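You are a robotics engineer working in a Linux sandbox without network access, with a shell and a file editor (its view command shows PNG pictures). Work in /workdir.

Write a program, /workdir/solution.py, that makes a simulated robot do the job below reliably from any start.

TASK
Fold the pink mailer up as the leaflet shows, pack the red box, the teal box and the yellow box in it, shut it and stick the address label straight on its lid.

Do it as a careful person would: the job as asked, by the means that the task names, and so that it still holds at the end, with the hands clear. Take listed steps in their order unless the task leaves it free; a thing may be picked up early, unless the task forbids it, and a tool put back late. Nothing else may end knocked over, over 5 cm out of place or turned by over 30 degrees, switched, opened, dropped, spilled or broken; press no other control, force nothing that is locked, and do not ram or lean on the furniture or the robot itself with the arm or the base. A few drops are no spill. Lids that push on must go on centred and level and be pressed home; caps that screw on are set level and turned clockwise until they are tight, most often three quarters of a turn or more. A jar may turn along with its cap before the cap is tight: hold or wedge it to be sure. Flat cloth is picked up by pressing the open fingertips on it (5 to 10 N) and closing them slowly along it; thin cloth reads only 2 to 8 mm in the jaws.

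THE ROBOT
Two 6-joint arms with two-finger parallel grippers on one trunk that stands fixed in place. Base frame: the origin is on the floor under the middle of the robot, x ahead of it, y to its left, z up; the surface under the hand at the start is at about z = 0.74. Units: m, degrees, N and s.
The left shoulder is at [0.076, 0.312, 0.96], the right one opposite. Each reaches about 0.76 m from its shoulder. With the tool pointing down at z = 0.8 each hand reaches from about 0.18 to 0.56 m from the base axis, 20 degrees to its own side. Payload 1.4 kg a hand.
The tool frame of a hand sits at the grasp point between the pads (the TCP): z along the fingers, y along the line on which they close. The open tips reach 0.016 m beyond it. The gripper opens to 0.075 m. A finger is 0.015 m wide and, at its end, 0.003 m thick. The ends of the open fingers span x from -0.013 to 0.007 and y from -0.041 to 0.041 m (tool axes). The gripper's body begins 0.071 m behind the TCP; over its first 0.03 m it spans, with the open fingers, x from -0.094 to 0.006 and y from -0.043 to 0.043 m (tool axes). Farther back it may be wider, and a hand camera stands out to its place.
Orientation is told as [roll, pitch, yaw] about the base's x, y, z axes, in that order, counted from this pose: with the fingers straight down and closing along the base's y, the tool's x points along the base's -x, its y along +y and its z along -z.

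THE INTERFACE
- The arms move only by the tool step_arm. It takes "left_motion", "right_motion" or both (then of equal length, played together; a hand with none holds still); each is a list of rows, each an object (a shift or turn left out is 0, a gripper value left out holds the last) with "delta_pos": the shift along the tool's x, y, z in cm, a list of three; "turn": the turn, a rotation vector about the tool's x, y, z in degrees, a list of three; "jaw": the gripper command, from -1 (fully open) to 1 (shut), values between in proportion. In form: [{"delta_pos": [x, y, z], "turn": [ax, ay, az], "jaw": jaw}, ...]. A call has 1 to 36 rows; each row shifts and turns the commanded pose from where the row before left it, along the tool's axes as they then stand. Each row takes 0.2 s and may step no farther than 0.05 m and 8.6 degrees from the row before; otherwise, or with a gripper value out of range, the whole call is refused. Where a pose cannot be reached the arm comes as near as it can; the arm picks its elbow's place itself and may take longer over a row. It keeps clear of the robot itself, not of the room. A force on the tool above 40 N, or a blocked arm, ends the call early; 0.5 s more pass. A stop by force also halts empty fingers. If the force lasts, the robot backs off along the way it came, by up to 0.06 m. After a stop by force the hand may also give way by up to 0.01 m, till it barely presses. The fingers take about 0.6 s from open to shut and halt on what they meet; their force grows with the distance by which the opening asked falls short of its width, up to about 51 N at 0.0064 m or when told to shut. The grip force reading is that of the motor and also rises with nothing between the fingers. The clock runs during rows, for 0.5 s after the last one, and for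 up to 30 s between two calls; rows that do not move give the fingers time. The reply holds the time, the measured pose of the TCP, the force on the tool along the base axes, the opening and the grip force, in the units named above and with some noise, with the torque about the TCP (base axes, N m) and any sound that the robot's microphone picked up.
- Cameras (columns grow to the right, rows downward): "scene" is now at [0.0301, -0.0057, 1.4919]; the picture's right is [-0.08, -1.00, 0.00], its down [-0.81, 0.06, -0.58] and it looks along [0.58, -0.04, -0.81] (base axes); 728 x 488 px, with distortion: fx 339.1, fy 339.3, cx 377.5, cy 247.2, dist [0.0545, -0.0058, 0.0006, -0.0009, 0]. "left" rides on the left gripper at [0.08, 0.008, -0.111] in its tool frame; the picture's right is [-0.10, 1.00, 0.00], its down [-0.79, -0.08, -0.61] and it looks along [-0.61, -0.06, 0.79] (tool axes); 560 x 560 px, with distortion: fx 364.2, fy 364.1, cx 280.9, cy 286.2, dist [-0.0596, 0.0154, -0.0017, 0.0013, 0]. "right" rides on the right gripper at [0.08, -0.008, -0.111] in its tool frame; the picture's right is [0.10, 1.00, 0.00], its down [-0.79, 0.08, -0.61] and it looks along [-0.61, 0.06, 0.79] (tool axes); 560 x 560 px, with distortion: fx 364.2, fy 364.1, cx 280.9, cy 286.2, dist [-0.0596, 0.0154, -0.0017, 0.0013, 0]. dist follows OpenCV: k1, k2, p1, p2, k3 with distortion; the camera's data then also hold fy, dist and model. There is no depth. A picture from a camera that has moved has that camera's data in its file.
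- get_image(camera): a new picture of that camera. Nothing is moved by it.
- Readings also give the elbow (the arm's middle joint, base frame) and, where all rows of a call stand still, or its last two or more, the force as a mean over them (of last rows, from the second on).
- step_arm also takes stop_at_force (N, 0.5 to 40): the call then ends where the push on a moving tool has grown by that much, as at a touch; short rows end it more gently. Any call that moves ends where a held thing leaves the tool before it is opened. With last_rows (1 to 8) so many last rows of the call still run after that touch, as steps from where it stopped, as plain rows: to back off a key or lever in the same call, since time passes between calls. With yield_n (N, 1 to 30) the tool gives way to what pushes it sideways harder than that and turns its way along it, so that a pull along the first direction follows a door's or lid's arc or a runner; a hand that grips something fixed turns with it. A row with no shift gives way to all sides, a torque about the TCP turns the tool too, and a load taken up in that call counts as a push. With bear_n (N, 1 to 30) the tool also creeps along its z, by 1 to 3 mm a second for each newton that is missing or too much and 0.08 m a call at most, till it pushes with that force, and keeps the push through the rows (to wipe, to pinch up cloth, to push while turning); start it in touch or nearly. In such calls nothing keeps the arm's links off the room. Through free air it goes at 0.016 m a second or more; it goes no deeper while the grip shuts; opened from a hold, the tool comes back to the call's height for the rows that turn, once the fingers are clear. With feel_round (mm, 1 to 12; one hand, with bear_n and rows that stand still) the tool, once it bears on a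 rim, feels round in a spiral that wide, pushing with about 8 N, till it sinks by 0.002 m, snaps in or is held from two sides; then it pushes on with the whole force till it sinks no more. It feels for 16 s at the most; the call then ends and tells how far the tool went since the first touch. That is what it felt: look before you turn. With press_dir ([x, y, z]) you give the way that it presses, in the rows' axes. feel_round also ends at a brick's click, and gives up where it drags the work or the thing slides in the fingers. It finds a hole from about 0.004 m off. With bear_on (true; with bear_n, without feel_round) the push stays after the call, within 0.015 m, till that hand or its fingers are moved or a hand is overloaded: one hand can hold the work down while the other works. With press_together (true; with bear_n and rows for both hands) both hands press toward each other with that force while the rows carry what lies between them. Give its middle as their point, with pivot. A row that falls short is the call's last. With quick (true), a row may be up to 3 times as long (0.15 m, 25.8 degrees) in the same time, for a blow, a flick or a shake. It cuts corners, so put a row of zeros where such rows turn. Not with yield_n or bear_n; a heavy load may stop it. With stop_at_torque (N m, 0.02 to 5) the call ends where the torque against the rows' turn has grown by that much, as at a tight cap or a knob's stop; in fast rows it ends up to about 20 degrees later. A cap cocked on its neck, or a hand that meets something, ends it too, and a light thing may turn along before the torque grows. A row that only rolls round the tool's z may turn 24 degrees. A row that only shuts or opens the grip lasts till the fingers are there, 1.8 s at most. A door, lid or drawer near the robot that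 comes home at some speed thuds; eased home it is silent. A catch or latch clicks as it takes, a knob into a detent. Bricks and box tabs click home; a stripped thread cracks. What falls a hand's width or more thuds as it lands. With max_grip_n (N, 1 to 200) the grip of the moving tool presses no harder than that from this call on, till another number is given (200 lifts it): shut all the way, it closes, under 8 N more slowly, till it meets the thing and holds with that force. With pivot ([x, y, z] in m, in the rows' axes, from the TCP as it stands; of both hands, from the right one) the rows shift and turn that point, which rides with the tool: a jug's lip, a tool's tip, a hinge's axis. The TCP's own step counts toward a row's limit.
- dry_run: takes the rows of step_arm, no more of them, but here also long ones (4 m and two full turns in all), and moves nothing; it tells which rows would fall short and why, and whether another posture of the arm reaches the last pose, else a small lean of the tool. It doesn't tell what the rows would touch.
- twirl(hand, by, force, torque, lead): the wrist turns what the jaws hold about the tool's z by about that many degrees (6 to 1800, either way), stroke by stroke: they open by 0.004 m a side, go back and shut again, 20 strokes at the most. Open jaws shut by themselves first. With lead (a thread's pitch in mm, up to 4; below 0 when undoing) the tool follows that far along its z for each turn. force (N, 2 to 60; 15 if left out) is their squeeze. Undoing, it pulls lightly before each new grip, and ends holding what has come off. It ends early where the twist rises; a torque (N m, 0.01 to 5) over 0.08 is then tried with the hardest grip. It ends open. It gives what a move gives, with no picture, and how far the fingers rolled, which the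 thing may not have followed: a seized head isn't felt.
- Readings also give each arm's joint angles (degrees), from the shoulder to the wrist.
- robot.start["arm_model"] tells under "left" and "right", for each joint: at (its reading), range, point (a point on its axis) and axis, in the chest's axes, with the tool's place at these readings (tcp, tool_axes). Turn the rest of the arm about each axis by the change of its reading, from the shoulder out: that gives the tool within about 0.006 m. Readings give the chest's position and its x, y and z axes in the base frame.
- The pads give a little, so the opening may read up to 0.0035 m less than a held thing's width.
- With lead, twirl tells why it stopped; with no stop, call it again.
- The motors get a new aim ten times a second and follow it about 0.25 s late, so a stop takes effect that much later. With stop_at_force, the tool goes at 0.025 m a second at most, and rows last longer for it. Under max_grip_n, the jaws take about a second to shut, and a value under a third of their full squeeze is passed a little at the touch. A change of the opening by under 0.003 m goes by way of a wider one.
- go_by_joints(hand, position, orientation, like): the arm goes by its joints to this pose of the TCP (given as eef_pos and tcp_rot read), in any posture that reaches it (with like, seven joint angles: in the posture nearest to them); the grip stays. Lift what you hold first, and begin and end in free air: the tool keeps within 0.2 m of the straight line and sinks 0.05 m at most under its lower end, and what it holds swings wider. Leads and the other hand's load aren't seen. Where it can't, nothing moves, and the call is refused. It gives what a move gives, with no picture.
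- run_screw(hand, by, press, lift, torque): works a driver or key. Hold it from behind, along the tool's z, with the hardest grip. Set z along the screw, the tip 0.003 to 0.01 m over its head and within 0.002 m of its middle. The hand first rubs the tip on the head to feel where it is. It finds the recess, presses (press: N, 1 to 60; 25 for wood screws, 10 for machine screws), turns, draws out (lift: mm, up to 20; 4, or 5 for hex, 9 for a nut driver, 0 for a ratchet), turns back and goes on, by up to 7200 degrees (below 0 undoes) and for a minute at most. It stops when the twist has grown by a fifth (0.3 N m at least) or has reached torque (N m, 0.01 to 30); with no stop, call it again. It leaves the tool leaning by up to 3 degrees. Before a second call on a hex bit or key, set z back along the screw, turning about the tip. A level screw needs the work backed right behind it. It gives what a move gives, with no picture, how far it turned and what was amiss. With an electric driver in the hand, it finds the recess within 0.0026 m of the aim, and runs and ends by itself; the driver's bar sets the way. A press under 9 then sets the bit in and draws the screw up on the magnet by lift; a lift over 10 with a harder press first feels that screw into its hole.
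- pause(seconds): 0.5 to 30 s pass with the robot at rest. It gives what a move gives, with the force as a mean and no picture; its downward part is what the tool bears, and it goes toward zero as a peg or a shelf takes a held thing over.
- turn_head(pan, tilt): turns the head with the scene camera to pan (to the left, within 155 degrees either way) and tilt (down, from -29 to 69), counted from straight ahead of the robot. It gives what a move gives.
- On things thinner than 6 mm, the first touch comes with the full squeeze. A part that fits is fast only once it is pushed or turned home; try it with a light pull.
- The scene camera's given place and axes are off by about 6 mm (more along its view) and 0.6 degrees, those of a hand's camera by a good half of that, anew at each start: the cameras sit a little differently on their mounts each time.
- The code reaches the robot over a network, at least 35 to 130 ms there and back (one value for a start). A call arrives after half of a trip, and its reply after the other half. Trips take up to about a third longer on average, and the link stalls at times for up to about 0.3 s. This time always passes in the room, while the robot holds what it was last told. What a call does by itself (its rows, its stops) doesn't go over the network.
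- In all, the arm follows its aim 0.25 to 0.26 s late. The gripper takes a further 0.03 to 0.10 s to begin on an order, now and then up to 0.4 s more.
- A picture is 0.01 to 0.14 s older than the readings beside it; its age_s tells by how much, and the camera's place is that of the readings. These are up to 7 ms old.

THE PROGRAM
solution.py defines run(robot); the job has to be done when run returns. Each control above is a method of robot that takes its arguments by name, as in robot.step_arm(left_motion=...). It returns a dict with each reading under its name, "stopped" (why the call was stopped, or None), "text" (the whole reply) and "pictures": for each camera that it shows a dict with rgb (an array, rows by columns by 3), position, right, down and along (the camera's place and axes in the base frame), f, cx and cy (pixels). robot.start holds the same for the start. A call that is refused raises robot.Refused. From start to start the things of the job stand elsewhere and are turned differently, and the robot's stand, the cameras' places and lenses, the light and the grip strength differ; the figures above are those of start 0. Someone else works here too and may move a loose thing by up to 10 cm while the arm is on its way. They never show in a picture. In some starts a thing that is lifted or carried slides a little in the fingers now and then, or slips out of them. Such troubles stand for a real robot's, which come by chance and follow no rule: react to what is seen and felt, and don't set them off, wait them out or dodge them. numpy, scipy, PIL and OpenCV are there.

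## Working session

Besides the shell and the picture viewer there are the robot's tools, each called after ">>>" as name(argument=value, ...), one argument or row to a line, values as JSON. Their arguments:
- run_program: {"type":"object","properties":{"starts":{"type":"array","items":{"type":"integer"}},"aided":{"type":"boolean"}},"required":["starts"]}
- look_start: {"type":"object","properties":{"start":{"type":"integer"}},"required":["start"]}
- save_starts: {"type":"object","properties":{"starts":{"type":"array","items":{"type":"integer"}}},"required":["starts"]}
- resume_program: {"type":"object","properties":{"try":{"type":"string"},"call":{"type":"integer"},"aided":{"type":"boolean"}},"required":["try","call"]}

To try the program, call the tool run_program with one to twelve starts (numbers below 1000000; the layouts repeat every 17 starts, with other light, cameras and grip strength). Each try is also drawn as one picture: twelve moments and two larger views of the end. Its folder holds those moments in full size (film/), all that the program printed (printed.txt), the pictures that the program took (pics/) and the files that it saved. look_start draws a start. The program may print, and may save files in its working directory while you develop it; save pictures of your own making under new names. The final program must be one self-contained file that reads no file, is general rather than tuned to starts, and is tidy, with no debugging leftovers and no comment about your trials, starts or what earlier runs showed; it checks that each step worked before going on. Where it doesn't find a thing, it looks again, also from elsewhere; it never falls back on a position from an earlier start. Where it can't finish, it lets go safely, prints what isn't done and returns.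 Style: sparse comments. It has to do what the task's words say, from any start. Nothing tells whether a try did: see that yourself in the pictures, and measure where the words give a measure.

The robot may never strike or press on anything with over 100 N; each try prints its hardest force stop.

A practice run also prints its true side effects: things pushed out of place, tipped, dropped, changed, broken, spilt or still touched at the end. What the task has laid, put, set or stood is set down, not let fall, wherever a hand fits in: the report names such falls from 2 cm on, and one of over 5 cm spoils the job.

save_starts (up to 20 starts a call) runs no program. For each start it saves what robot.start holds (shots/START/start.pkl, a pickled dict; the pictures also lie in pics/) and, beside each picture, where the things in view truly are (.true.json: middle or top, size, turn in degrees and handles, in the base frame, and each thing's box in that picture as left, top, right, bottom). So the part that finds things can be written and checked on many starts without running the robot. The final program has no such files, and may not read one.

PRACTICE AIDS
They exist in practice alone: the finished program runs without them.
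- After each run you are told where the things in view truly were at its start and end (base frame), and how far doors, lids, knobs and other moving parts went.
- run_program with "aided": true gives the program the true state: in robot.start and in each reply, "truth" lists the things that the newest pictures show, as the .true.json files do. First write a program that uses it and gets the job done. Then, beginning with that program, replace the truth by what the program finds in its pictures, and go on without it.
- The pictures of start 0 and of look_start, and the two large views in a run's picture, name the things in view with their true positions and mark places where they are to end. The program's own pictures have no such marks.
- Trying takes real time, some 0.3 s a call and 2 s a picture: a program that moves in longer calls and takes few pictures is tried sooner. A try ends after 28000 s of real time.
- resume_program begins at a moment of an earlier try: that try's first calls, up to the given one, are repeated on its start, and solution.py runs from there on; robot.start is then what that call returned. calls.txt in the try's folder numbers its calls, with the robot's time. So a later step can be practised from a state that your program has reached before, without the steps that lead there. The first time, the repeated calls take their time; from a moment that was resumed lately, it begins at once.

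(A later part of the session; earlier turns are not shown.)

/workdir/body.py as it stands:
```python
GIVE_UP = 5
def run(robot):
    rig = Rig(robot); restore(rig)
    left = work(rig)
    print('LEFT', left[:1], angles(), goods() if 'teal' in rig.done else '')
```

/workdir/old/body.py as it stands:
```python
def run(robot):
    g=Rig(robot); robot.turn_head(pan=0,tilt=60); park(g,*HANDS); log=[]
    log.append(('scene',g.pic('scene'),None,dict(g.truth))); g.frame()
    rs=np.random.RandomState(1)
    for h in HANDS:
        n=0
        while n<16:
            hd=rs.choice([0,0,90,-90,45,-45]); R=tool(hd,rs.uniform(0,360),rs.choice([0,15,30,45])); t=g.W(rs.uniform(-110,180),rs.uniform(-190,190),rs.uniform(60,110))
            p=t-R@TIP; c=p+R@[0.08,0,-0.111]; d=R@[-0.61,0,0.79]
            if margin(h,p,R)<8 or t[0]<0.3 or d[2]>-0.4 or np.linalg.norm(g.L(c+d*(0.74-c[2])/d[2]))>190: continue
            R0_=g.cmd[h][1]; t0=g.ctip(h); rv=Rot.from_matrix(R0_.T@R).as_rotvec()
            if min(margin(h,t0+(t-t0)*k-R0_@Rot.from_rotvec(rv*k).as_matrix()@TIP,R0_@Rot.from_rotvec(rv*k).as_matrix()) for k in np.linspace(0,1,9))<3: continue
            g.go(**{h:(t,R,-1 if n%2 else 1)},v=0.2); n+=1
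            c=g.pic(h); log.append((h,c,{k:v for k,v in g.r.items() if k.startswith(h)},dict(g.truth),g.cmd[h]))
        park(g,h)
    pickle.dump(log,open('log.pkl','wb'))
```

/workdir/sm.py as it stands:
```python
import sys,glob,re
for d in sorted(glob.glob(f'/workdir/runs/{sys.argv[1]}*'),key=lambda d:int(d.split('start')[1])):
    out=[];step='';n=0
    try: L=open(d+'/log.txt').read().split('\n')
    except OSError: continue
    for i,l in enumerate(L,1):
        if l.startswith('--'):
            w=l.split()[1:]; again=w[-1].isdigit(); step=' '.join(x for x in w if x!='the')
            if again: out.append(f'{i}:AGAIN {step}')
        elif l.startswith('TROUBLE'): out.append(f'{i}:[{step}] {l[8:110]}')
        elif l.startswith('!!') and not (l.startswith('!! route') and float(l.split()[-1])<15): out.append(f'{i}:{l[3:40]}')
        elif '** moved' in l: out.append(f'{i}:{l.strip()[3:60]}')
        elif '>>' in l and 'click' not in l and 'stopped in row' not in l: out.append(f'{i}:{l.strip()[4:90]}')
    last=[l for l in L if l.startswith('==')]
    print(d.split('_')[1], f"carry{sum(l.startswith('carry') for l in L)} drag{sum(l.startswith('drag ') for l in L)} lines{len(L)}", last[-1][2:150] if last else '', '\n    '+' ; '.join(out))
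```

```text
truly, parts that move: pink mailer right front ear turns from 90 (shut) to 0 (open) degrees: -0 at the start, -0 to -0 on the way, 0 at the end; pink mailer right outer wall turns from 90 (shut) to 0 (open) degrees: -0 at the start, -0 to 0.1 on the way, 0.1 at the end; pink mailer front wall turns from 90 (shut) to 0 (open) degrees: 0 at the start, 0 to 14.6 on the way, 0.2 at the end; pink mailer right wall top turns from 90 (shut) to 0 (open) degrees: 0 at the start, 0 to 0 on the way, 0 at the end; pink mailer right inner wall turns from 90 (shut) to 0 (open) degrees: 0 at the start, 0 to 0 on the way, 0 at the end; pink mailer left front ear turns from 90 (shut) to 0 (open) degrees: -0 at the start, -0 to 0.2 on the way, 0.2 at the end; pink mailer right back ear turns from 90 (shut) to 0 (open) degrees: 0 at the start, 0 to 0 on the way, 0 at the end; pink mailer back wall turns from 90 (shut) to 0 (open) degrees: -0 at the start, -0.1 to -0 on the way, -0 at the end
LEFT ['raise the front edge']

start 6: the program ran to its end; ended at 649 s after 366 calls; force stops 0; side effects: none; picture: runs/089_start6/film.png
truly, at the start (base frame, m): pink mailer middle [0.328, -0.182, 0.741], turned -99.0 degrees; red box middle [0.485, 0.149, 0.759], turned 88.0 degrees; pink mailer inside top [0.332, -0.182, 0.742], turned -99.0 degrees; teal box middle [0.57, 0.146, 0.76], turned 88.0 degrees; yellow box middle [0.655, 0.144, 0.759], turned 88.0 degrees; address label middle [0.383, -0.497, 0.815], turned -77.0 degrees; pink mailer right outer wall middle [0.309, -0.302, 0.741], turned to -0.0 degrees (shut 90.0, open 0.0); pink mailer right back ear middle [0.395, -0.307, 0.741], turned to 0.0 degrees (shut 90.0, open 0.0); pink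 mailer right wall top middle [0.304, -0.335, 0.741], turned to 0.0 degrees (shut 90.0, open 0.0); pink mailer back wall middle [0.414, -0.195, 0.741], turned to -0.0 degrees (shut 90.0, open 0.0); pink mailer right inner wall middle [0.299, -0.368, 0.741], turned to 0.0 degrees (shut 90.0, open 0.0); pink mailer right front ear middle [0.226, -0.28, 0.741], turned to -0.0 degrees (shut 90.0, open 0.0); pink mailer front wall middle [0.242, -0.168, 0.741], turned to 0.0 degrees (shut 90.0, open 0.0); pink mailer right lid wing middle [0.483, -0.313, 0.741], turned to 0.0 degrees (shut 90.0, open 0.0); pink mailer lid middle [0.499, -0.209, 0.741], turned to -0.0 degrees (shut 90.0, open 0.0); yellow polishing cloth middle [0.54, 0.377, 0.757], its own corners [[0.442, 0.399, 0.741], [0.482, 0.38, 0.742], [0.617, 0.332, 0.741], [0.603, 0.462, 0.741]], 27% lying open
truly, at the end (base frame, m): pink mailer middle [0.37, -0.181, 0.741], turned -90.0 degrees; red box middle [0.485, 0.149, 0.759], turned 88.0 degrees; pink mailer inside top [0.374, -0.181, 0.742], turned -90.0 degrees; teal box middle [0.57, 0.146, 0.76], turned 88.0 degrees; yellow box middle [0.655, 0.144, 0.759], turned 88.0 degrees; address label middle [0.383, -0.497, 0.815], turned -77.0 degrees; pink mailer right front ear middle [0.306, -0.294, 0.769], turned to -0.3 degrees (shut 90.0, open 0.0); label feeder middle [0.425, -0.488, 0.777], turned -77.0 degrees; pink mailer right inner wall middle [0.37, -0.369, 0.741], turned to 0.1 degrees (shut 90.0, open 0.0); pink mailer right wall top middle [0.37, -0.336, 0.741], turned to 0.1 degrees (shut 90.0, open 0.0); pink mailer right outer wall middle [0.37, -0.303, 0.741], turned to 0.0 degrees (shut 90.0, open 0.0); pink mailer right lid wing middle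 [0.455, -0.286, 0.855], turned to 0.5 degrees (shut 90.0, open 0.0); pink mailer right back ear middle [0.442, -0.291, 0.768], turned to -27.8 degrees (shut 90.0, open 0.0); pink mailer front wall middle [0.305, -0.181, 0.77], turned to 73.3 degrees (shut 90.0, open 0.0); yellow polishing cloth middle [0.54, 0.377, 0.757], its own corners [[0.442, 0.399, 0.741], [0.482, 0.38, 0.742], [0.617, 0.332, 0.741], [0.603, 0.462, 0.741]], 27% lying open; pink mailer lid middle [0.455, -0.181, 0.853], turned to -12.9 degrees (shut 90.0, open 0.0)
truly, parts that move: pink mailer right outer wall turns from 90 (shut) to 0 (open) degrees: -0 at the start, -0.1 to 0.6 on the way, 0 at the end; pink mailer right back ear turns from 90 (shut) to 0 (open) degrees: 0 at the start, -52.9 to 0.6 on the way, -27.8 at the end; pink mailer right wall top turns from 90 (shut) to 0 (open) degrees: 0 at the start, 0 to 0.1 on the way, 0.1 at the end; pink mailer back wall turns from 90 (shut) to 0 (open) degrees: -0 at the start, -0.4 to 161.7 on the way, 81.5 at the end; pink mailer right inner wall turns from 90 (shut) to 0 (open) degrees: 0 at the start, 0 to 0.1 on the way, 0.1 at the end; pink mailer right front ear turns from 90 (shut) to 0 (open) degrees: -0 at the start, -10.6 to 0.2 on the way, -0.3 at the end; pink mailer front wall turns from 90 (shut) to 0 (open) degrees: 0 at the start, 0 to 144.4 on the way, 73.3 at the end; pink mailer right lid wing turns from 90 (shut) to 0 (open) degrees: 0 at the start, 0 to 0.6 on the way, 0.5 at the end
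LEFT ['fold the left ears in'] FW73 LID-13 RBE-28

start 7: the program ran to its end; ended at 508 s after 308 calls; force stops 0; side effects: gift mailer is still touched; picture: runs/089_start7/film.png
truly, at the start (base frame, m): pink mailer middle [0.344, -0.25, 0.741], turned -111.0 degrees; red box middle [0.529, 0.121, 0.759], turned -91.0 degrees; pink mailer inside top [0.348, -0.251, 0.742], turned -111.0 degrees; teal box middle [0.444, 0.123, 0.76], turned -91.0 degrees; yellow box middle [0.359, 0.125, 0.759], turned -91.0 degrees; address label middle [0.365, -0.507, 0.815], turned -122.0 degrees; pink mailer right outer wall middle [0.3, -0.364, 0.741], turned to -0.0 degrees (shut 90.0, open 0.0); pink mailer back wall middle [0.425, -0.281, 0.741], turned to -0.0 degrees (shut 90.0, open 0.0); pink mailer front wall middle [0.263, -0.219, 0.741], turned to 0.0 degrees (shut 90.0, open 0.0); pink mailer right back ear middle [0.383, -0.386, 0.741], turned to 0.0 degrees (shut 90.0, open 0.0); pink mailer right front ear middle [0.223, -0.325, 0.741], turned to -0.0 degrees (shut 90.0, open 0.0); pink mailer right wall top middle [0.288, -0.395, 0.741], turned to 0.0 degrees (shut 90.0, open 0.0); pink mailer right inner wall middle [0.276, -0.425, 0.741], turned to 0.0 degrees (shut 90.0, open 0.0); pink mailer left outer wall middle [0.388, -0.136, 0.741], turned to -0.0 degrees (shut 90.0, open 0.0); pink mailer left back ear middle [0.464, -0.175, 0.741], turned to 0.0 degrees (shut 90.0, open 0.0); pink mailer lid middle [0.505, -0.312, 0.741], turned to -0.0 degrees (shut 90.0, open 0.0)
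truly, at the end (base frame, m): pink mailer middle [0.203, -0.389, 0.807], turned -103.0 degrees; red box middle [0.528, 0.121, 0.759], turned -91.0 degrees; pink mailer inside top [0.206, -0.39, 0.804], turned -103.0 degrees; teal box middle [0.444, 0.123, 0.76], turned -91.0 degrees; yellow box middle [0.359, 0.125, 0.759], turned -91.0 degrees; address label middle [0.365, -0.507, 0.814], turned -122.0 degrees; pink mailer right front ear middle [0.187, -0.469, 0.875], turned to 79.0 degrees (shut 90.0, open 0.0); pink mailer right inner wall middle [0.235, -0.493, 0.868], turned to 72.1 degrees (shut 90.0, open 0.0); pink mailer right wall top middle [0.215, -0.516, 0.861], turned to 23.8 degrees (shut 90.0, open 0.0); pink mailer right outer wall middle [0.199, -0.496, 0.841], turned to 52.3 degrees (shut 90.0, open 0.0); pink mailer front wall middle [0.19, -0.373, 0.874], turned to 75.6 degrees (shut 90.0, open 0.0); pink mailer right back ear middle [0.234, -0.488, 0.813], turned to 85.7 degrees (shut 90.0, open 0.0); pink mailer right lid wing middle [0.322, -0.523, 0.823], turned to 0.6 degrees (shut 90.0, open 0.0); pink mailer back wall middle [0.263, -0.408, 0.775], turned to 74.8 degrees (shut 90.0, open 0.0); pink mailer left front ear middle [0.227, -0.292, 0.842], turned to 82.7 degrees (shut 90.0, open 0.0); pink mailer lid middle [0.344, -0.421, 0.803], turned to -6.4 degrees (shut 90.0, open 0.0)
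truly, parts that move: pink mailer right outer wall turns from 90 (shut) to 0 (open) degrees: -0 at the start, -0 to 90.5 on the way, 52.3 at the end; pink mailer back wall turns from 90 (shut) to 0 (open) degrees: -0 at the start, -0.2 to 143.7 on the way, 74.8 at the end; pink mailer front wall turns from 90 (shut) to 0 (open) degrees: 0 at the start, 0 to 145.8 on the way, 75.6 at the end; pink mailer right back ear turns from 90 (shut) to 0 (open) degrees: 0 at the start, -0.8 to 168.8 on the way, 85.7 at the end; pink mailer right front ear turns from 90 (shut) to 0 (open) degrees: -0 at the start, -12.2 to 154.9 on the way, 79 at the end; pink mailer right wall top turns from 90 (shut) to 0 (open) degrees: 0 at the start, -0.1 to 49.9 on the way, 23.8 at the end; pink mailer right inner wall turns from 90 (shut) to 0 (open) degrees: 0 at the start, -0.1 to 128.9 on the way, 72.1 at the end; pink mailer left outer wall turns from 90 (shut) to 0 (open) degrees: -0 at the start, -0.2 to 19.3 on the way, 16.9 at the end
LEFT ['roll the right wall'] BW75 FW76 LFE83 LID-6 RBE86 RFE79 RIW72 ROW52 RWT24

start 8: the program ran to its end; ended at 373 s after 220 calls; force stops 0; side effects: none; picture: runs/089_start8/film.png
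truly, at the start (base frame, m): pink mailer middle [0.443, -0.156, 0.741], turned -62.0 degrees; red box middle [0.575, 0.201, 0.759], turned -78.0 degrees; pink mailer inside top [0.447, -0.155, 0.742], turned -62.0 degrees; teal box middle [0.492, 0.183, 0.76], turned -78.0 degrees; yellow box middle [0.408, 0.166, 0.759], turned -78.0 degrees; address label middle [0.518, -0.495, 0.815], turned -97.0 degrees; pink mailer front wall middle [0.367, -0.197, 0.741], turned to 0.0 degrees (shut 90.0, open 0.0); pink mailer left inner wall middle [0.354, 0.009, 0.741], turned to 0.0 degrees (shut 90.0, open 0.0); pink mailer left wall top middle [0.37, -0.02, 0.741], turned to 0.0 degrees (shut 90.0, open 0.0); pink mailer right front ear middle [0.422, -0.297, 0.741], turned to -0.0 degrees (shut 90.0, open 0.0); pink mailer left front ear middle [0.315, -0.097, 0.741], turned to -0.0 degrees (shut 90.0, open 0.0); pink mailer left outer wall middle [0.386, -0.049, 0.741], turned to -0.0 degrees (shut 90.0, open 0.0); pink mailer left back ear middle [0.465, -0.016, 0.741], turned to 0.0 degrees (shut 90.0, open 0.0); pink mailer right outer wall middle [0.501, -0.264, 0.741], turned to -0.0 degrees (shut 90.0, open 0.0); purple gift board middle [0.492, 0.183, 0.745], turned -78.0 degrees; pink mailer right wall top middle [0.517, -0.293, 0.741], turned to 0.0 degrees (shut 90.0, open 0.0)
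truly, at the end (base frame, m): pink mailer middle [0.442, 0.025, 0.741], turned 179.0 degrees; red box middle [0.575, 0.201, 0.759], turned -78.0 degrees; pink mailer inside top [0.442, 0.021, 0.742], turned 179.0 degrees; teal box middle [0.492, 0.183, 0.76], turned -78.0 degrees; yellow box middle [0.408, 0.166, 0.759], turned -78.0 degrees; address label middle [0.518, -0.495, 0.815], turned -97.0 degrees; pink mailer right front ear middle [0.33, 0.101, 0.765], turned to 0.1 degrees (shut 90.0, open 0.0); pink mailer front wall middle [0.443, 0.099, 0.766], turned to 54.0 degrees (shut 90.0, open 0.0); pink mailer right inner wall middle [0.254, 0.03, 0.741], turned to 0.1 degrees (shut 90.0, open 0.0); purple gift board middle [0.492, 0.183, 0.745], turned -78.0 degrees; pink mailer right wall top middle [0.286, 0.029, 0.741], turned to -0.1 degrees (shut 90.0, open 0.0); pink mailer right outer wall middle [0.32, 0.028, 0.741], turned to 0.4 degrees (shut 90.0, open 0.0); label feeder middle [0.56, -0.5, 0.777], turned -97.0 degrees; pink mailer right lid wing middle [0.333, -0.065, 0.853], turned to 1.2 degrees (shut 90.0, open 0.0); pink mailer right back ear middle [0.327, -0.042, 0.767], turned to -12.1 degrees (shut 90.0, open 0.0)
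truly, parts that move: pink mailer front wall turns from 90 (shut) to 0 (open) degrees: 0 at the start, 0 to 132.8 on the way, 54 at the end; pink mailer left inner wall turns from 90 (shut) to 0 (open) degrees: 0 at the start, 0 to 0.3 on the way, 0 at the end; pink mailer left wall top turns from 90 (shut) to 0 (open) degrees: 0 at the start, -0.2 to 0.1 on the way, 0.1 at the end; pink mailer right front ear turns from 90 (shut) to 0 (open) degrees: -0 at the start, -4.8 to 0.1 on the way, 0.1 at the end; pink mailer left front ear turns from 90 (shut) to 0 (open) degrees: -0 at the start, -0 to -0 on the way, -0 at the end; pink mailer left outer wall turns from 90 (shut) to 0 (open) degrees: -0 at the start, -0.1 to 0.5 on the way, 0.1 at the end; pink mailer left back ear turns from 90 (shut) to 0 (open) degrees: 0 at the start, -37.6 to 0.5 on the way, -16.5 at the end; pink mailer right outer wall turns from 90 (shut) to 0 (open) degrees: -0 at the start, -0 to 3.2 on the way, 0.4 at the end
LEFT ['fold the back wall'] FW54 RBE-12

start 10: the program ran to its end; ended at 362 s after 227 calls; force stops 0; side effects: gift board was pushed out of place; picture: runs/089_start10/film.png
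truly, at the start (base frame, m): pink mailer middle [0.449, 0.056, 0.741], turned -52.0 degrees; red box middle [0.506, 0.323, 0.761], turned -109.0 degrees; pink mailer inside top [0.452, 0.059, 0.742], turned -52.0 degrees; teal box middle [0.425, 0.351, 0.761], turned -109.0 degrees; yellow box middle [0.345, 0.378, 0.76], turned -109.0 degrees; address label middle [0.462, -0.295, 0.815], turned -72.0 degrees; pink mailer left inner wall middle [0.333, 0.204, 0.741], turned to -0.0 degrees (shut 90.0, open 0.0); pink mailer front wall middle [0.381, 0.003, 0.741], turned to 0.0 degrees (shut 90.0, open 0.0); pink mailer left wall top middle [0.353, 0.178, 0.741], turned to -0.0 degrees (shut 90.0, open 0.0); pink mailer left front ear middle [0.312, 0.092, 0.741], turned to 0.0 degrees (shut 90.0, open 0.0); pink mailer left outer wall middle [0.374, 0.152, 0.741], turned to -0.0 degrees (shut 90.0, open 0.0); pink mailer left back ear middle [0.446, 0.198, 0.741], turned to -0.0 degrees (shut 90.0, open 0.0); pink mailer right front ear middle [0.452, -0.085, 0.741], turned to 0.0 degrees (shut 90.0, open 0.0); purple gift board middle [0.425, 0.351, 0.746], turned -109.0 degrees; pink mailer left lid wing middle [0.52, 0.247, 0.741], turned to -0.1 degrees (shut 90.0, open 0.0); pink mailer right outer wall middle [0.525, -0.039, 0.741], turned to 0.0 degrees (shut 90.0, open 0.0)
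truly, at the end (base frame, m): pink mailer middle [0.416, -0.046, 0.741], turned -20.0 degrees; red box middle [0.377, 0.219, 0.761], turned -150.0 degrees; pink mailer inside top [0.417, -0.042, 0.742], turned -20.0 degrees; teal box middle [0.335, 0.292, 0.761], turned -150.0 degrees; yellow box middle [0.292, 0.366, 0.759], turned -150.0 degrees; address label middle [0.462, -0.295, 0.815], turned -72.0 degrees; purple gift board middle [0.335, 0.292, 0.746], turned -150.0 degrees; pink mailer left lid wing middle [0.377, 0.154, 0.741], turned to -0.0 degrees (shut 90.0, open 0.0); pink mailer left back ear middle [0.339, 0.074, 0.741], turned to 0.7 degrees (shut 90.0, open 0.0); pink mailer tuck flap middle [0.504, 0.194, 0.741], turned to 0.0 degrees (shut 90.0, open 0.0); pink mailer left inner wall middle [0.239, 0.02, 0.741], turned to -0.0 degrees (shut 90.0, open 0.0); pink mailer left wall top middle [0.27, 0.008, 0.741], turned to 0.0 degrees (shut 90.0, open 0.0); pink mailer lid middle [0.476, 0.117, 0.741], turned to -0.0 degrees (shut 90.0, open 0.0); label feeder middle [0.503, -0.282, 0.777], turned -72.0 degrees; pink mailer left outer wall middle [0.301, -0.003, 0.741], turned to 0.0 degrees (shut 90.0, open 0.0); pink mailer back wall middle [0.446, 0.036, 0.741], turned to -0.1 degrees (shut 90.0, open 0.0)
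truly, parts that move: pink mailer left inner wall turns from 90 (shut) to 0 (open) degrees: -0 at the start, -0 to -0 on the way, -0 at the end; pink mailer front wall turns from 90 (shut) to 0 (open) degrees: 0 at the start, 0 to 144 on the way, 72.6 at the end; pink mailer left wall top turns from 90 (shut) to 0 (open) degrees: -0 at the start, -0 to -0 on the way, 0 at the end; pink mailer left front ear turns from 90 (shut) to 0 (open) degrees: 0 at the start, -8.9 to 0 on the way, -0.7 at the end; pink mailer left outer wall turns from 90 (shut) to 0 (open) degrees: -0 at the start, -0 to 0.7 on the way, 0 at the end; pink mailer left back ear turns from 90 (shut) to 0 (open) degrees: -0 at the start, -0 to 0.8 on the way, 0.7 at the end; pink mailer right front ear turns from 90 (shut) to 0 (open) degrees: 0 at the start, -8.9 to 0.2 on the way, -0.7 at the end; pink mailer left lid wing turns from 90 (shut) to 0 (open) degrees: -0.1 at the start, -0.1 to 0.1 on the way, -0 at the end
LEFT ['raise the tuck flap']

start 13: the program ran to its end; ended at 685 s after 438 calls; force stops 0; side effects: none; picture: runs/089_start13/film.png
truly, at the start (base frame, m): pink mailer middle [0.332, -0.24, 0.741], turned -53.0 degrees; red box middle [0.301, 0.133, 0.759], turned 100.0 degrees; pink mailer inside top [0.335, -0.238, 0.742], turned -53.0 degrees; teal box middle [0.385, 0.148, 0.76], turned 100.0 degrees; yellow box middle [0.468, 0.164, 0.759], turned 100.0 degrees; address label middle [0.384, -0.503, 0.815], turned -126.0 degrees; pink mailer left inner wall middle [0.219, -0.089, 0.741], turned to 0.0 degrees (shut 90.0, open 0.0); pink mailer left back ear middle [0.332, -0.098, 0.741], turned to 0.0 degrees (shut 90.0, open 0.0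); pink mailer left wall top middle [0.239, -0.116, 0.741], turned to 0.0 degrees (shut 90.0, open 0.0); pink mailer front wall middle [0.262, -0.292, 0.741], turned to 0.0 degrees (shut 90.0, open 0.0); pink mailer left lid wing middle [0.408, -0.051, 0.741], turned to 0.0 degrees (shut 90.0, open 0.0); pink mailer back wall middle [0.401, -0.188, 0.741], turned to -0.0 degrees (shut 90.0, open 0.0); pink mailer left outer wall middle [0.259, -0.142, 0.741], turned to -0.0 degrees (shut 90.0, open 0.0); purple gift board middle [0.385, 0.148, 0.745], turned 100.0 degrees; pink mailer left front ear middle [0.195, -0.201, 0.741], turned to -0.0 degrees (shut 90.0, open 0.0); pink mailer right outer wall middle [0.405, -0.338, 0.741], turned to -0.0 degrees (shut 90.0, open 0.0)
truly, at the end (base frame, m): pink mailer middle [0.412, -0.142, 0.741], turned -121.0 degrees; red box middle [0.301, 0.133, 0.759], turned 100.0 degrees; pink mailer inside top [0.415, -0.144, 0.742], turned -121.0 degrees; teal box middle [0.385, 0.148, 0.76], turned 100.0 degrees; yellow box middle [0.468, 0.164, 0.759], turned 100.0 degrees; address label middle [0.384, -0.503, 0.815], turned -126.0 degrees; label feeder middle [0.419, -0.528, 0.777], turned -126.0 degrees; purple gift board middle [0.385, 0.148, 0.745], turned 100.0 degrees; pink mailer right lid wing middle [0.419, -0.27, 0.857], turned to 0.7 degrees (shut 90.0, open 0.0); pink mailer right wall top middle [0.366, -0.218, 0.803], turned to 88.0 degrees (shut 90.0, open 0.0); pink mailer right outer wall middle [0.364, -0.22, 0.772], turned to 89.6 degrees (shut 90.0, open 0.0); pink mailer right inner wall middle [0.367, -0.215, 0.773], turned to 91.4 degrees (shut 90.0, open 0.0); pink mailer right back ear middle [0.393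, -0.234, 0.771], turned to 89.5 degrees (shut 90.0, open 0.0); yellow polishing cloth middle [0.54, 0.327, 0.757], its own corners [[0.442, 0.349, 0.741], [0.482, 0.33, 0.742], [0.617, 0.282, 0.741], [0.603, 0.412, 0.741]], 27% lying open; pink mailer tuck flap middle [0.494, -0.192, 0.935], turned to 0.0 degrees (shut 90.0, open 0.0); pink mailer lid middle [0.474, -0.18, 0.856], turned to -14.7 degrees (shut 90.0, open 0.0)
truly, parts that move: pink mailer left inner wall turns from 90 (shut) to 0 (open) degrees: 0 at the start, -22.9 to 125.1 on the way, 57.5 at the end; pink mailer left back ear turns from 90 (shut) to 0 (open) degrees: 0 at the start, -58.2 to 169.2 on the way, 92.5 at the end; pink mailer left wall top turns from 90 (shut) to 0 (open) degrees: 0 at the start, -10.2 to 144.8 on the way, 124.1 at the end; pink mailer front wall turns from 90 (shut) to 0 (open) degrees: 0 at the start, 0 to 144.1 on the way, 88.4 at the end; pink mailer left lid wing turns from 90 (shut) to 0 (open) degrees: 0 at the start, -0.7 to 0.2 on the way, -0.2 at the end; pink mailer back wall turns from 90 (shut) to 0 (open) degrees: -0 at the start, -0.1 to 163.4 on the way, 88.5 at the end; pink mailer left outer wall turns from 90 (shut) to 0 (open) degrees: -0 at the start, -0.1 to 90.9 on the way, 8.1 at the end; pink mailer left front ear turns from 90 (shut) to 0 (open) degrees: -0 at the start, -9.7 to 155.5 on the way, 92.2 at the end
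LEFT ['roll the left wall']

start 15: the program ran to its end; ended at 383 s after 222 calls; force stops 0; side effects: none; picture: runs/089_start15/film.png
truly, at the start (base frame, m): pink mailer middle [0.394, -0.113, 0.741], turned -92.0 degrees; red box middle [0.677, 0.189, 0.759], turned -104.0 degrees; pink mailer inside top [0.398, -0.113, 0.742], turned -92.0 degrees; teal box middle [0.595, 0.209, 0.76], turned -104.0 degrees; yellow box middle [0.512, 0.229, 0.759], turned -104.0 degrees; pink mailer right outer wall middle [0.39, -0.235, 0.741], turned to -0.0 degrees (shut 90.0, open 0.0); pink mailer right front ear middle [0.305, -0.223, 0.741], turned to -0.0 degrees (shut 90.0, open 0.0); pink mailer front wall middle [0.308, -0.11, 0.741], turned to 0.0 degrees (shut 90.0, open 0.0); pink mailer right wall top middle [0.388, -0.268, 0.741], turned to 0.0 degrees (shut 90.0, open 0.0); pink mailer left inner wall middle [0.402, 0.075, 0.741], turned to 0.0 degrees (shut 90.0, open 0.0); pink mailer left wall top middle [0.401, 0.042, 0.741], turned to 0.0 degrees (shut 90.0, open 0.0); pink mailer left front ear middle [0.314, 0.003, 0.741], turned to -0.0 degrees (shut 90.0, open 0.0); pink mailer right back ear middle [0.475, -0.23, 0.741], turned to 0.0 degrees (shut 90.0, open 0.0); pink mailer right inner wall middle [0.387, -0.301, 0.741], turned to 0.0 degrees (shut 90.0, open 0.0); pink mailer back wall middle [0.481, -0.117, 0.741], turned to -0.0 degrees (shut 90.0, open 0.0); pink mailer left outer wall middle [0.399, 0.009, 0.741], turned to -0.0 degrees (shut 90.0, open 0.0)
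truly, at the end (base frame, m): pink mailer middle [0.501, 0.057, 0.741], turned 163.0 degrees; red box middle [0.677, 0.189, 0.759], turned -104.0 degrees; pink mailer inside top [0.5, 0.053, 0.742], turned 163.0 degrees; teal box middle [0.595, 0.209, 0.76], turned -104.0 degrees; yellow box middle [0.512, 0.229, 0.759], turned -104.0 degrees; address label middle [0.43, -0.518, 0.815], turned -83.0 degrees; pink mailer right front ear middle [0.414, 0.158, 0.766], turned to -7.1 degrees (shut 90.0, open 0.0); pink mailer right inner wall middle [0.321, 0.111, 0.741], turned to 0.0 degrees (shut 90.0, open 0.0); label feeder middle [0.472, -0.513, 0.777], turned -83.0 degrees; pink mailer right wall top middle [0.352, 0.102, 0.741], turned to -0.1 degrees (shut 90.0, open 0.0); pink mailer right lid wing middle [0.381, 0.027, 0.859], turned to -1.1 degrees (shut 90.0, open 0.0); pink mailer right outer wall middle [0.384, 0.092, 0.741], turned to 0.0 degrees (shut 90.0, open 0.0); pink mailer right back ear middle [0.375, 0.03, 0.77], turned to -10.9 degrees (shut 90.0, open 0.0); pink mailer front wall middle [0.521, 0.123, 0.768], turned to 63.3 degrees (shut 90.0, open 0.0); yellow polishing cloth middle [0.59, 0.377, 0.757], its own corners [[0.492, 0.399, 0.741], [0.532, 0.38, 0.742], [0.667, 0.332, 0.741], [0.653, 0.462, 0.741]], 27% lying open; pink mailer tuck flap middle [0.481, -0.008, 0.94], turned to 2.7 degrees (shut 90.0, open 0.0)
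truly, parts that move: pink mailer right outer wall turns from 90 (shut) to 0 (open) degrees: -0 at the start, -0 to 0.7 on the way, 0 at the end; pink mailer right front ear turns from 90 (shut) to 0 (open) degrees: -0 at the start, -22 to -0 on the way, -7.1 at the end; pink mailer front wall turns from 90 (shut) to 0 (open) degrees: 0 at the start, 0 to 148.6 on the way, 63.3 at the end; pink mailer right wall top turns from 90 (shut) to 0 (open) degrees: 0 at the start, -0.2 to 0 on the way, -0.1 at the end; pink mailer left inner wall turns from 90 (shut) to 0 (open) degrees: 0 at the start, 0 to 0.3 on the way, 0.1 at the end; pink mailer left wall top turns from 90 (shut) to 0 (open) degrees: 0 at the start, -0.2 to 0 on the way, -0 at the end; pink mailer left front ear turns from 90 (shut) to 0 (open) degrees: -0 at the start, -22 to 0.1 on the way, -5.4 at the end; pink mailer right back ear turns from 90 (shut) to 0 (open) degrees: 0 at the start, -29.5 to 1.3 on the way, -10.9 at the end
LEFT ['fold the back wall'] FW63 RBE-11 RFE-7 TF3
```

```bash
cd /workdir && python3 sm.py 089 2>&1 | cut -c1-200 | head -150
```

```text
start0 carry6 drag2 lines267  roll the right wall: call 416 t 660.8 view 81 M441,-42,5 LBE78 LFE84 LOW8 RFE77 RWT96  
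    25:AGAIN raise front edge 1 ; 68:AGAIN raise tuck flap 1 ; 112:route right 22 ; 137:route right 17.93 ; 170:AGAIN roll right wall 1 ; 187:AGAIN roll right wall 2 ; 213:AGAIN roll right wall 3 ; 23
start1 carry0 drag1 lines75  raise the front edge: call 126 t 218.3 view 38 M374,-122,-40   
    25:AGAIN raise front edge 1 ; 35:AGAIN raise front edge 2 ; 45:AGAIN raise front edge 3 ; 55:AGAIN raise front edge 4 ; 65:AGAIN raise front edge 5
start2 carry8 drag3 lines293  roll the right wall: call 452 t 733.3 view 84 M506,-2,18 LBE81 LFE81 LOW6  
    29:AGAIN raise front edge 1 ; 43:AGAIN raise front edge 2 ; 53:AGAIN raise front edge 3 ; 93:AGAIN raise tuck flap 1 ; 129:room left -1 gone ; 204:AGAIN roll right wall 1 ; 209:[roll right wall 1]
start3 carry7 drag3 lines96  fold the front wall: call 110 t 164.6 view 34 M432,-281,102 FW74 LFE-4  
    30:AGAIN raise front edge 1 ; 47:room left -2 None ; 49:room left -1 None ; 56:room right -3 back ; 69:[raise tuck flap] no hand can take the mailer by its front wall M549,-220,157 LFE-4 ; 71:AGAI
start4 carry3 drag2 lines114  fold the front wall: call 139 t 230.6 view 39 M376,-46,29   
    14:moved red box [-1 -12 0] ; 15:moved teal box [0 -8 0] ; 17:moved purple gift board [0 -8 0] ; 32:AGAIN raise front edge 1 ; 42:AGAIN raise front edge 2 ; 52:AGAIN raise front edge 3 ; 64:room l
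start5 carry0 drag0 lines72  raise the front edge: call 120 t 198.9 view 37 M409,-170,-21   
    21:AGAIN raise front edge 1 ; 31:AGAIN raise front edge 2 ; 42:AGAIN raise front edge 3 ; 52:AGAIN raise front edge 4 ; 62:AGAIN raise front edge 5
start6 carry7 drag4 lines248  fold the left ears in: call 366 t 649.3 view 85 M370,-181,0 FW73 LID-13 RBE-28  
    4:room left 1 None ; 30:AGAIN raise front edge 1 ; 44:AGAIN raise front edge 2 ; 54:AGAIN raise front edge 3 ; 68:AGAIN raise front edge 4 ; 106:AGAIN raise tuck flap 1 ; 159:AGAIN fold left ears 
start7 carry4 drag3 lines209  fold the right ears in: call 266 t 433.8 view 60 M443,-162,-29 FW74 RBE85 RFE79  
    4:room left -1 None ; 30:AGAIN raise front edge 1 ; 40:AGAIN raise front edge 2 ; 54:AGAIN raise front edge 3 ; 64:AGAIN raise front edge 4 ; 103:AGAIN raise tuck flap 1 ; 114:AGAIN raise tuck fla
start8 carry7 drag1 lines154  raise the tuck flap: call 147 t 237.0 view 46 M413,-55,-69 FW66 TF21  
    25:AGAIN raise front edge 1 ; 64:AGAIN fold front wall 1 ; 72:[fold front wall 1] the mailer is out of sight or out of shape M454,-69,-59 FW67 ; 75:AGAIN raise tuck flap 1 ; 92:AGAIN fold front wa
start10 carry1 drag0 lines160  raise the tuck flap: call 227 t 361.5 view 53 M416,-46,70   
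    21:AGAIN raise front edge 1 ; 28:moved red box [-3 -3 0] ; 32:AGAIN raise front edge 2 ; 54:AGAIN fold front wall 1 ; 65:AGAIN fold front wall 2 ; 76:AGAIN fold front wall 3 ; 92:moved red box [-1
start13 carry7 drag1 lines284  roll the left wall: call 438 t 684.4 view 85 M412,-142,-31   
    26:AGAIN raise front edge 1 ; 70:AGAIN raise tuck flap 1 ; 182:room left 0 None ; 196:AGAIN roll left wall 1 ; 218:AGAIN roll left wall 2 ; 235:AGAIN roll left wall 3 ; 252:AGAIN roll left wall 4 
start15 carry2 drag2 lines146  raise the tuck flap: call 177 t 286.7 view 46 M425,-78,-73 TF22  
    25:AGAIN raise front edge 1 ; 68:AGAIN raise tuck flap 1 ; 86:[fold back wall] the fingers missed the card M426,-83,-74 FW51 RFE-4 TF12 ; 88:AGAIN fold front wall 1 ; 100:AGAIN raise tuck flap 2 ;
```

```bash
cd /workdir && wc -l src/*.py body.py dbg.py && cat src/h_fold.py
```

```text
  175 src/a_kin.py
   82 src/b_model.py
  174 src/c_vis.py
  191 src/d_rig.py
   75 src/e_cal.py
  228 src/f_plan.py
  173 src/g_move.py
  143 src/h_fold.py
  113 src/i_side.py
  199 src/j_pack.py
  101 src/k_shut.py
  129 src/l_label.py
   60 src/m_run.py
    5 body.py
   67 dbg.py
 1915 total


def arc(radius, deg):
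    return np.array([radius * np.cos(np.radians(deg)), 0, radius * np.sin(np.radians(deg))])


def ways(rig, creases, points, arms=None, alone=0):
    return [Way(Frame(rig, arm, *crease, flip), points, alone) for crease in creases for arm in arms or rig.arms for flip in (1, -1)]


def holds(rig, spots, hands):
    return [Way(Frame(rig, arm), [(*spot, 0, hand)]) for arm in rig.arms for spot in spots for hand in hands]


def bearing_on(x, y, z, force):
    """Points that let a fingertip land before it begins to press."""
    return [(x, y, z, None, None, (0, 0, -f)) for f in (0, 1.5, 3, force)]


def press(hold, force, watcher):
    x, y, _, hand = hold.points[0]
    hold.frame.reach((x, y, 90, hand, SHUT))
    check(hold.frame.rig, watcher)
    hold.frame.go((x, y, 12), free=True)
    hold.frame.go(*bearing_on(x, y, 0, force), speed=0.05, tag='press')


def swing(m, hand, until, most):
    """Turns a panel about its crease with a fingertip that keeps to its arc and pushes as hard as it must. Gives the angle reached."""
    extra, deg = 0.7, bearing(m.tip()[::2])
    while deg < until and extra + deg / 35 < most:
        goal = min(deg + 24, until + 6)
        push = arc(extra + goal / 35, goal + 90) - arc(goal < 60, goal)
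        m.go((*arc(np.interp(goal, [5, 30, 60], [57, 52, 49]), goal), hand, None, tuple(push)), speed=0.08, tag='swing')
        deg = bearing(m.tip()[::2])
        extra += np.clip((goal - deg) / 8, 0.2, 2)
    return deg


EDGES = {'front': (61.5, [(-56, v, 180) for v in (-45, 45)]), 'flap': (56.2, [(227.3, v, 0) for v in (-35, 35)])}


def pinch_job(rig, name):
    length, creases = EDGES[name]
    return [ways(rig, creases, [(length - 35, 0, 0, (90, 0, 0)), (length + 3, 0, 0), (length - 42, 0, 20, (90, -40, 0))])]


def raise_edge(rig, name):
    """One fingertip bears on the card by the crease, the other grips the free edge and is rolled up with it."""
    later = (front_job if name == 'front' else back_job)(rig)
    arrange(rig, later, pinch_job(rig, name))
    m, length = arrange(rig, pinch_job(rig, name), later)[0].frame, EDGES[name][0]
    arm, x = m.arm, length - 34.5
    m.reach((x, 0, 40, (90, 1.5, 0), OPEN))
    check(rig, arm)
    m.go((x, 0, 20), (x, 0, 9), speed=0.05, free=True)
    rig.expect({name: 16}, {name: 0}, {name: 40})
    m.go(*bearing_on(x, 0, -1, 21), speed=0.04)
    for force in (20, 24):
        m.go((x, 0, -1, None, length / 1000 - 0.01), wait=3, max_grip_n=force, tag='squeeze')
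        if arm.width < length / 1000 + 0.006:
            break
    inner = TIP + Y * m.flip * arm.width / 2
    x = m.tip()[0] - arm.width * 500
    for deg in (12, 26, 40):
        m.go((x, 0, 0, (90, -deg, 0), None, (0, 0, -18)), spin=24, max_grip_n=13, point=inner, tag='rolled')
    x, _, z = m.local(arm.aim()[0] + arm.aim()[1] @ (TIP - arm.point))
    m.go((x, 0, z, None, arm.width, FREE), (x + 10, 0, z + 12, None, OPEN))
    m.go((x + 15, 0, 60, (90, -10, 0), OPEN), max_grip_n=200, free=True)


def front_job(rig):
    sweeps = [[(76, 0, 5, (90, lean, 0)), (56, 0, 5), *[arc(49, a) for a in (45, 80, 115, 150)]] for lean in (28, 18)]
    return [[way for sweep in sweeps for way in ways(rig, [(-56, v, 180) for v in (-55, 55)], sweep)],
            holds(rig, [(32, v) for v in (-55, 55)], [(h, x, y) for h in (90, -90) for x, y in ((25, 0), (15, 20), (15, -20), (0, 30), (0, -30))])]


def front_wall(rig):
    work, hold = arrange(rig, front_job(rig))
    m, start = work.frame, work.points[0]
    m.reach((76, 0, 60, start[3], SHUT))
    press(hold, 13, m.arm)
    m.go(start, speed=0.08, free=True)
    rig.expect({'front': 80, 'Lfront ear': -5, 'Rfront ear': -5}, {'front': 50}, {'front': 20})
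    m.go(work.points[1], speed=0.08)
    deg = swing(m, None, 146, 10)
    m.go((*arc(49, deg - 15), None, None, FREE), *[arc(52, a) for a in range(int(deg) - 40, 60, -30)], (50, 0, 90), tag='back')
    x, y = hold.points[0][:2]
    hold.frame.go((x, y, 0, None, None, FREE), (x, y, 100), free=True)


SCOOP = [(224, 0, 10, (90, 25, 0), 0.036), (193, 0, 11), (185, 0, 50), (166, 0, 97, (90, 25, 0, 22))]
LIFT = [(deg, (90, lean, 0, 22)) for deg, lean in ((30, 25), (48, 22), (66, 15), (85, 5), (104, -4))]
BEHIND = [(190, 0, 175, (90, 25, 0, 22), SHUT), (212, 0, 125), (205, 0, 60, (90, 30, 0)), (180, 0, 14, (90, 33, 0)), (135, 0, 12), (60, 0, 32), arc(48, 68)]
OVER = [(*arc(48, 85), (90, 30, 0)), (*arc(48, 118), (90, 22, 0)), arc(48, 135)]


def back_job(rig):
    return [ways(rig, [(56, v, 0) for v in (-40, 0, 40)], [arc(48, 166).tolist() + [OVER[1][3]], *SCOOP, *[(*arc(208, deg), hand) for deg, hand in LIFT], *BEHIND, *OVER], alone=1),
            holds(rig, [(-12, v) for v in (-55, 55)], [(h, x, y) for h in (90, -90) for x, y in ((-26, 0), (-24, 20), (-24, -20))])]


def pull_up(m):
    """Scoops up the flap, and pulls the lid and the back wall upright by it."""
    m.go(SCOOP[0], speed=0.08, free=True)
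    m.go(*SCOOP[1:], speed=0.08, tag='scoop')
    clamp(m, (176, 0, 91))
    for deg, hand in LIFT:
        m.go((*arc(norm(m.tip()[::2]), deg), hand, None, tuple(arc(2, deg))), speed=0.1)
    radius = norm(m.tip()[::2])
    m.go((*arc(radius, 85), (90, 8, 0, 22), None, FREE), (*arc(radius, 68), (90, 20, 0, 22)))
    m.go((*arc(radius, 68), None, 0.03), arc(radius + 50, 62), tag='off')
    if not look(m.rig, None, [{'back': 38, 'lid': 2, 'flap': 4}, {'back': 2, 'lid': 0, 'flap': 15}]) or m.rig.mailer['back'] < 20:
        raise Trouble('the back wall did not stay up')


def back_wall(rig):
    """Lifts the back wall, then pushes it over from behind."""
    work, hold = arrange(rig, back_job(rig))
    m, flat = work.frame, rig.mailer['back'] < 20
    m.reach((SCOOP[0][0], 0, 60, *SCOOP[0][3:]) if flat else (240, 0, 170, *BEHIND[0][3:]))
    press(hold, 13, m.arm)
    ears = {side + 'back ear': -5 for side in 'LR'}
    rig.expect({'back': 80, 'lid': -5, 'flap': 2, **ears}, {'back': 45, 'lid': 0, 'flap': 3}, {'back': 0, 'lid': 0, 'flap': 15})
    if flat:
        pull_up(m)
    wider = max(0, arc(227, rig.mailer['back'])[0] - 174)
    m.go(*[(x + wider, *rest) for x, *rest in BEHIND[:4]], free=True, tag='behind')
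    m.go(*BEHIND[4:], speed=0.08, tag='up')
    swing(m, OVER[0][3], 95, 9)
    deg = swing(m, OVER[1][3], 130, 14)
    x, y = hold.points[0][:2]
    if deg > 122:
        m.go((*arc(48, deg + 5), None, None, (-4, 0, -6)), tag='bear')
        hold.frame.go((x, y, 3, None, None, FREE), (x - 36, y, 75), (x - 140, y, 110), tag='gone')
        for force in range(8, 21, 2):
            m.go((*arc(48, 160 if force == 8 else 166), None, None, (-1, 0, -force)), speed=0.08, tag='over')
            if m.tip()[2] < 14:
                break
        m.go((*arc(48, 160), None, None, (0, 0, -2)), (*arc(48, 140), None, None, FREE))
    m.go((*arc(50, 115), None, None, FREE), (*arc(52, 85), (90, 30, 0)), arc(60, 50), (90, 0, 50), (120, 0, 140), tag='back')
    if deg <= 122:
        raise Trouble('the back wall could not be pushed over')
```

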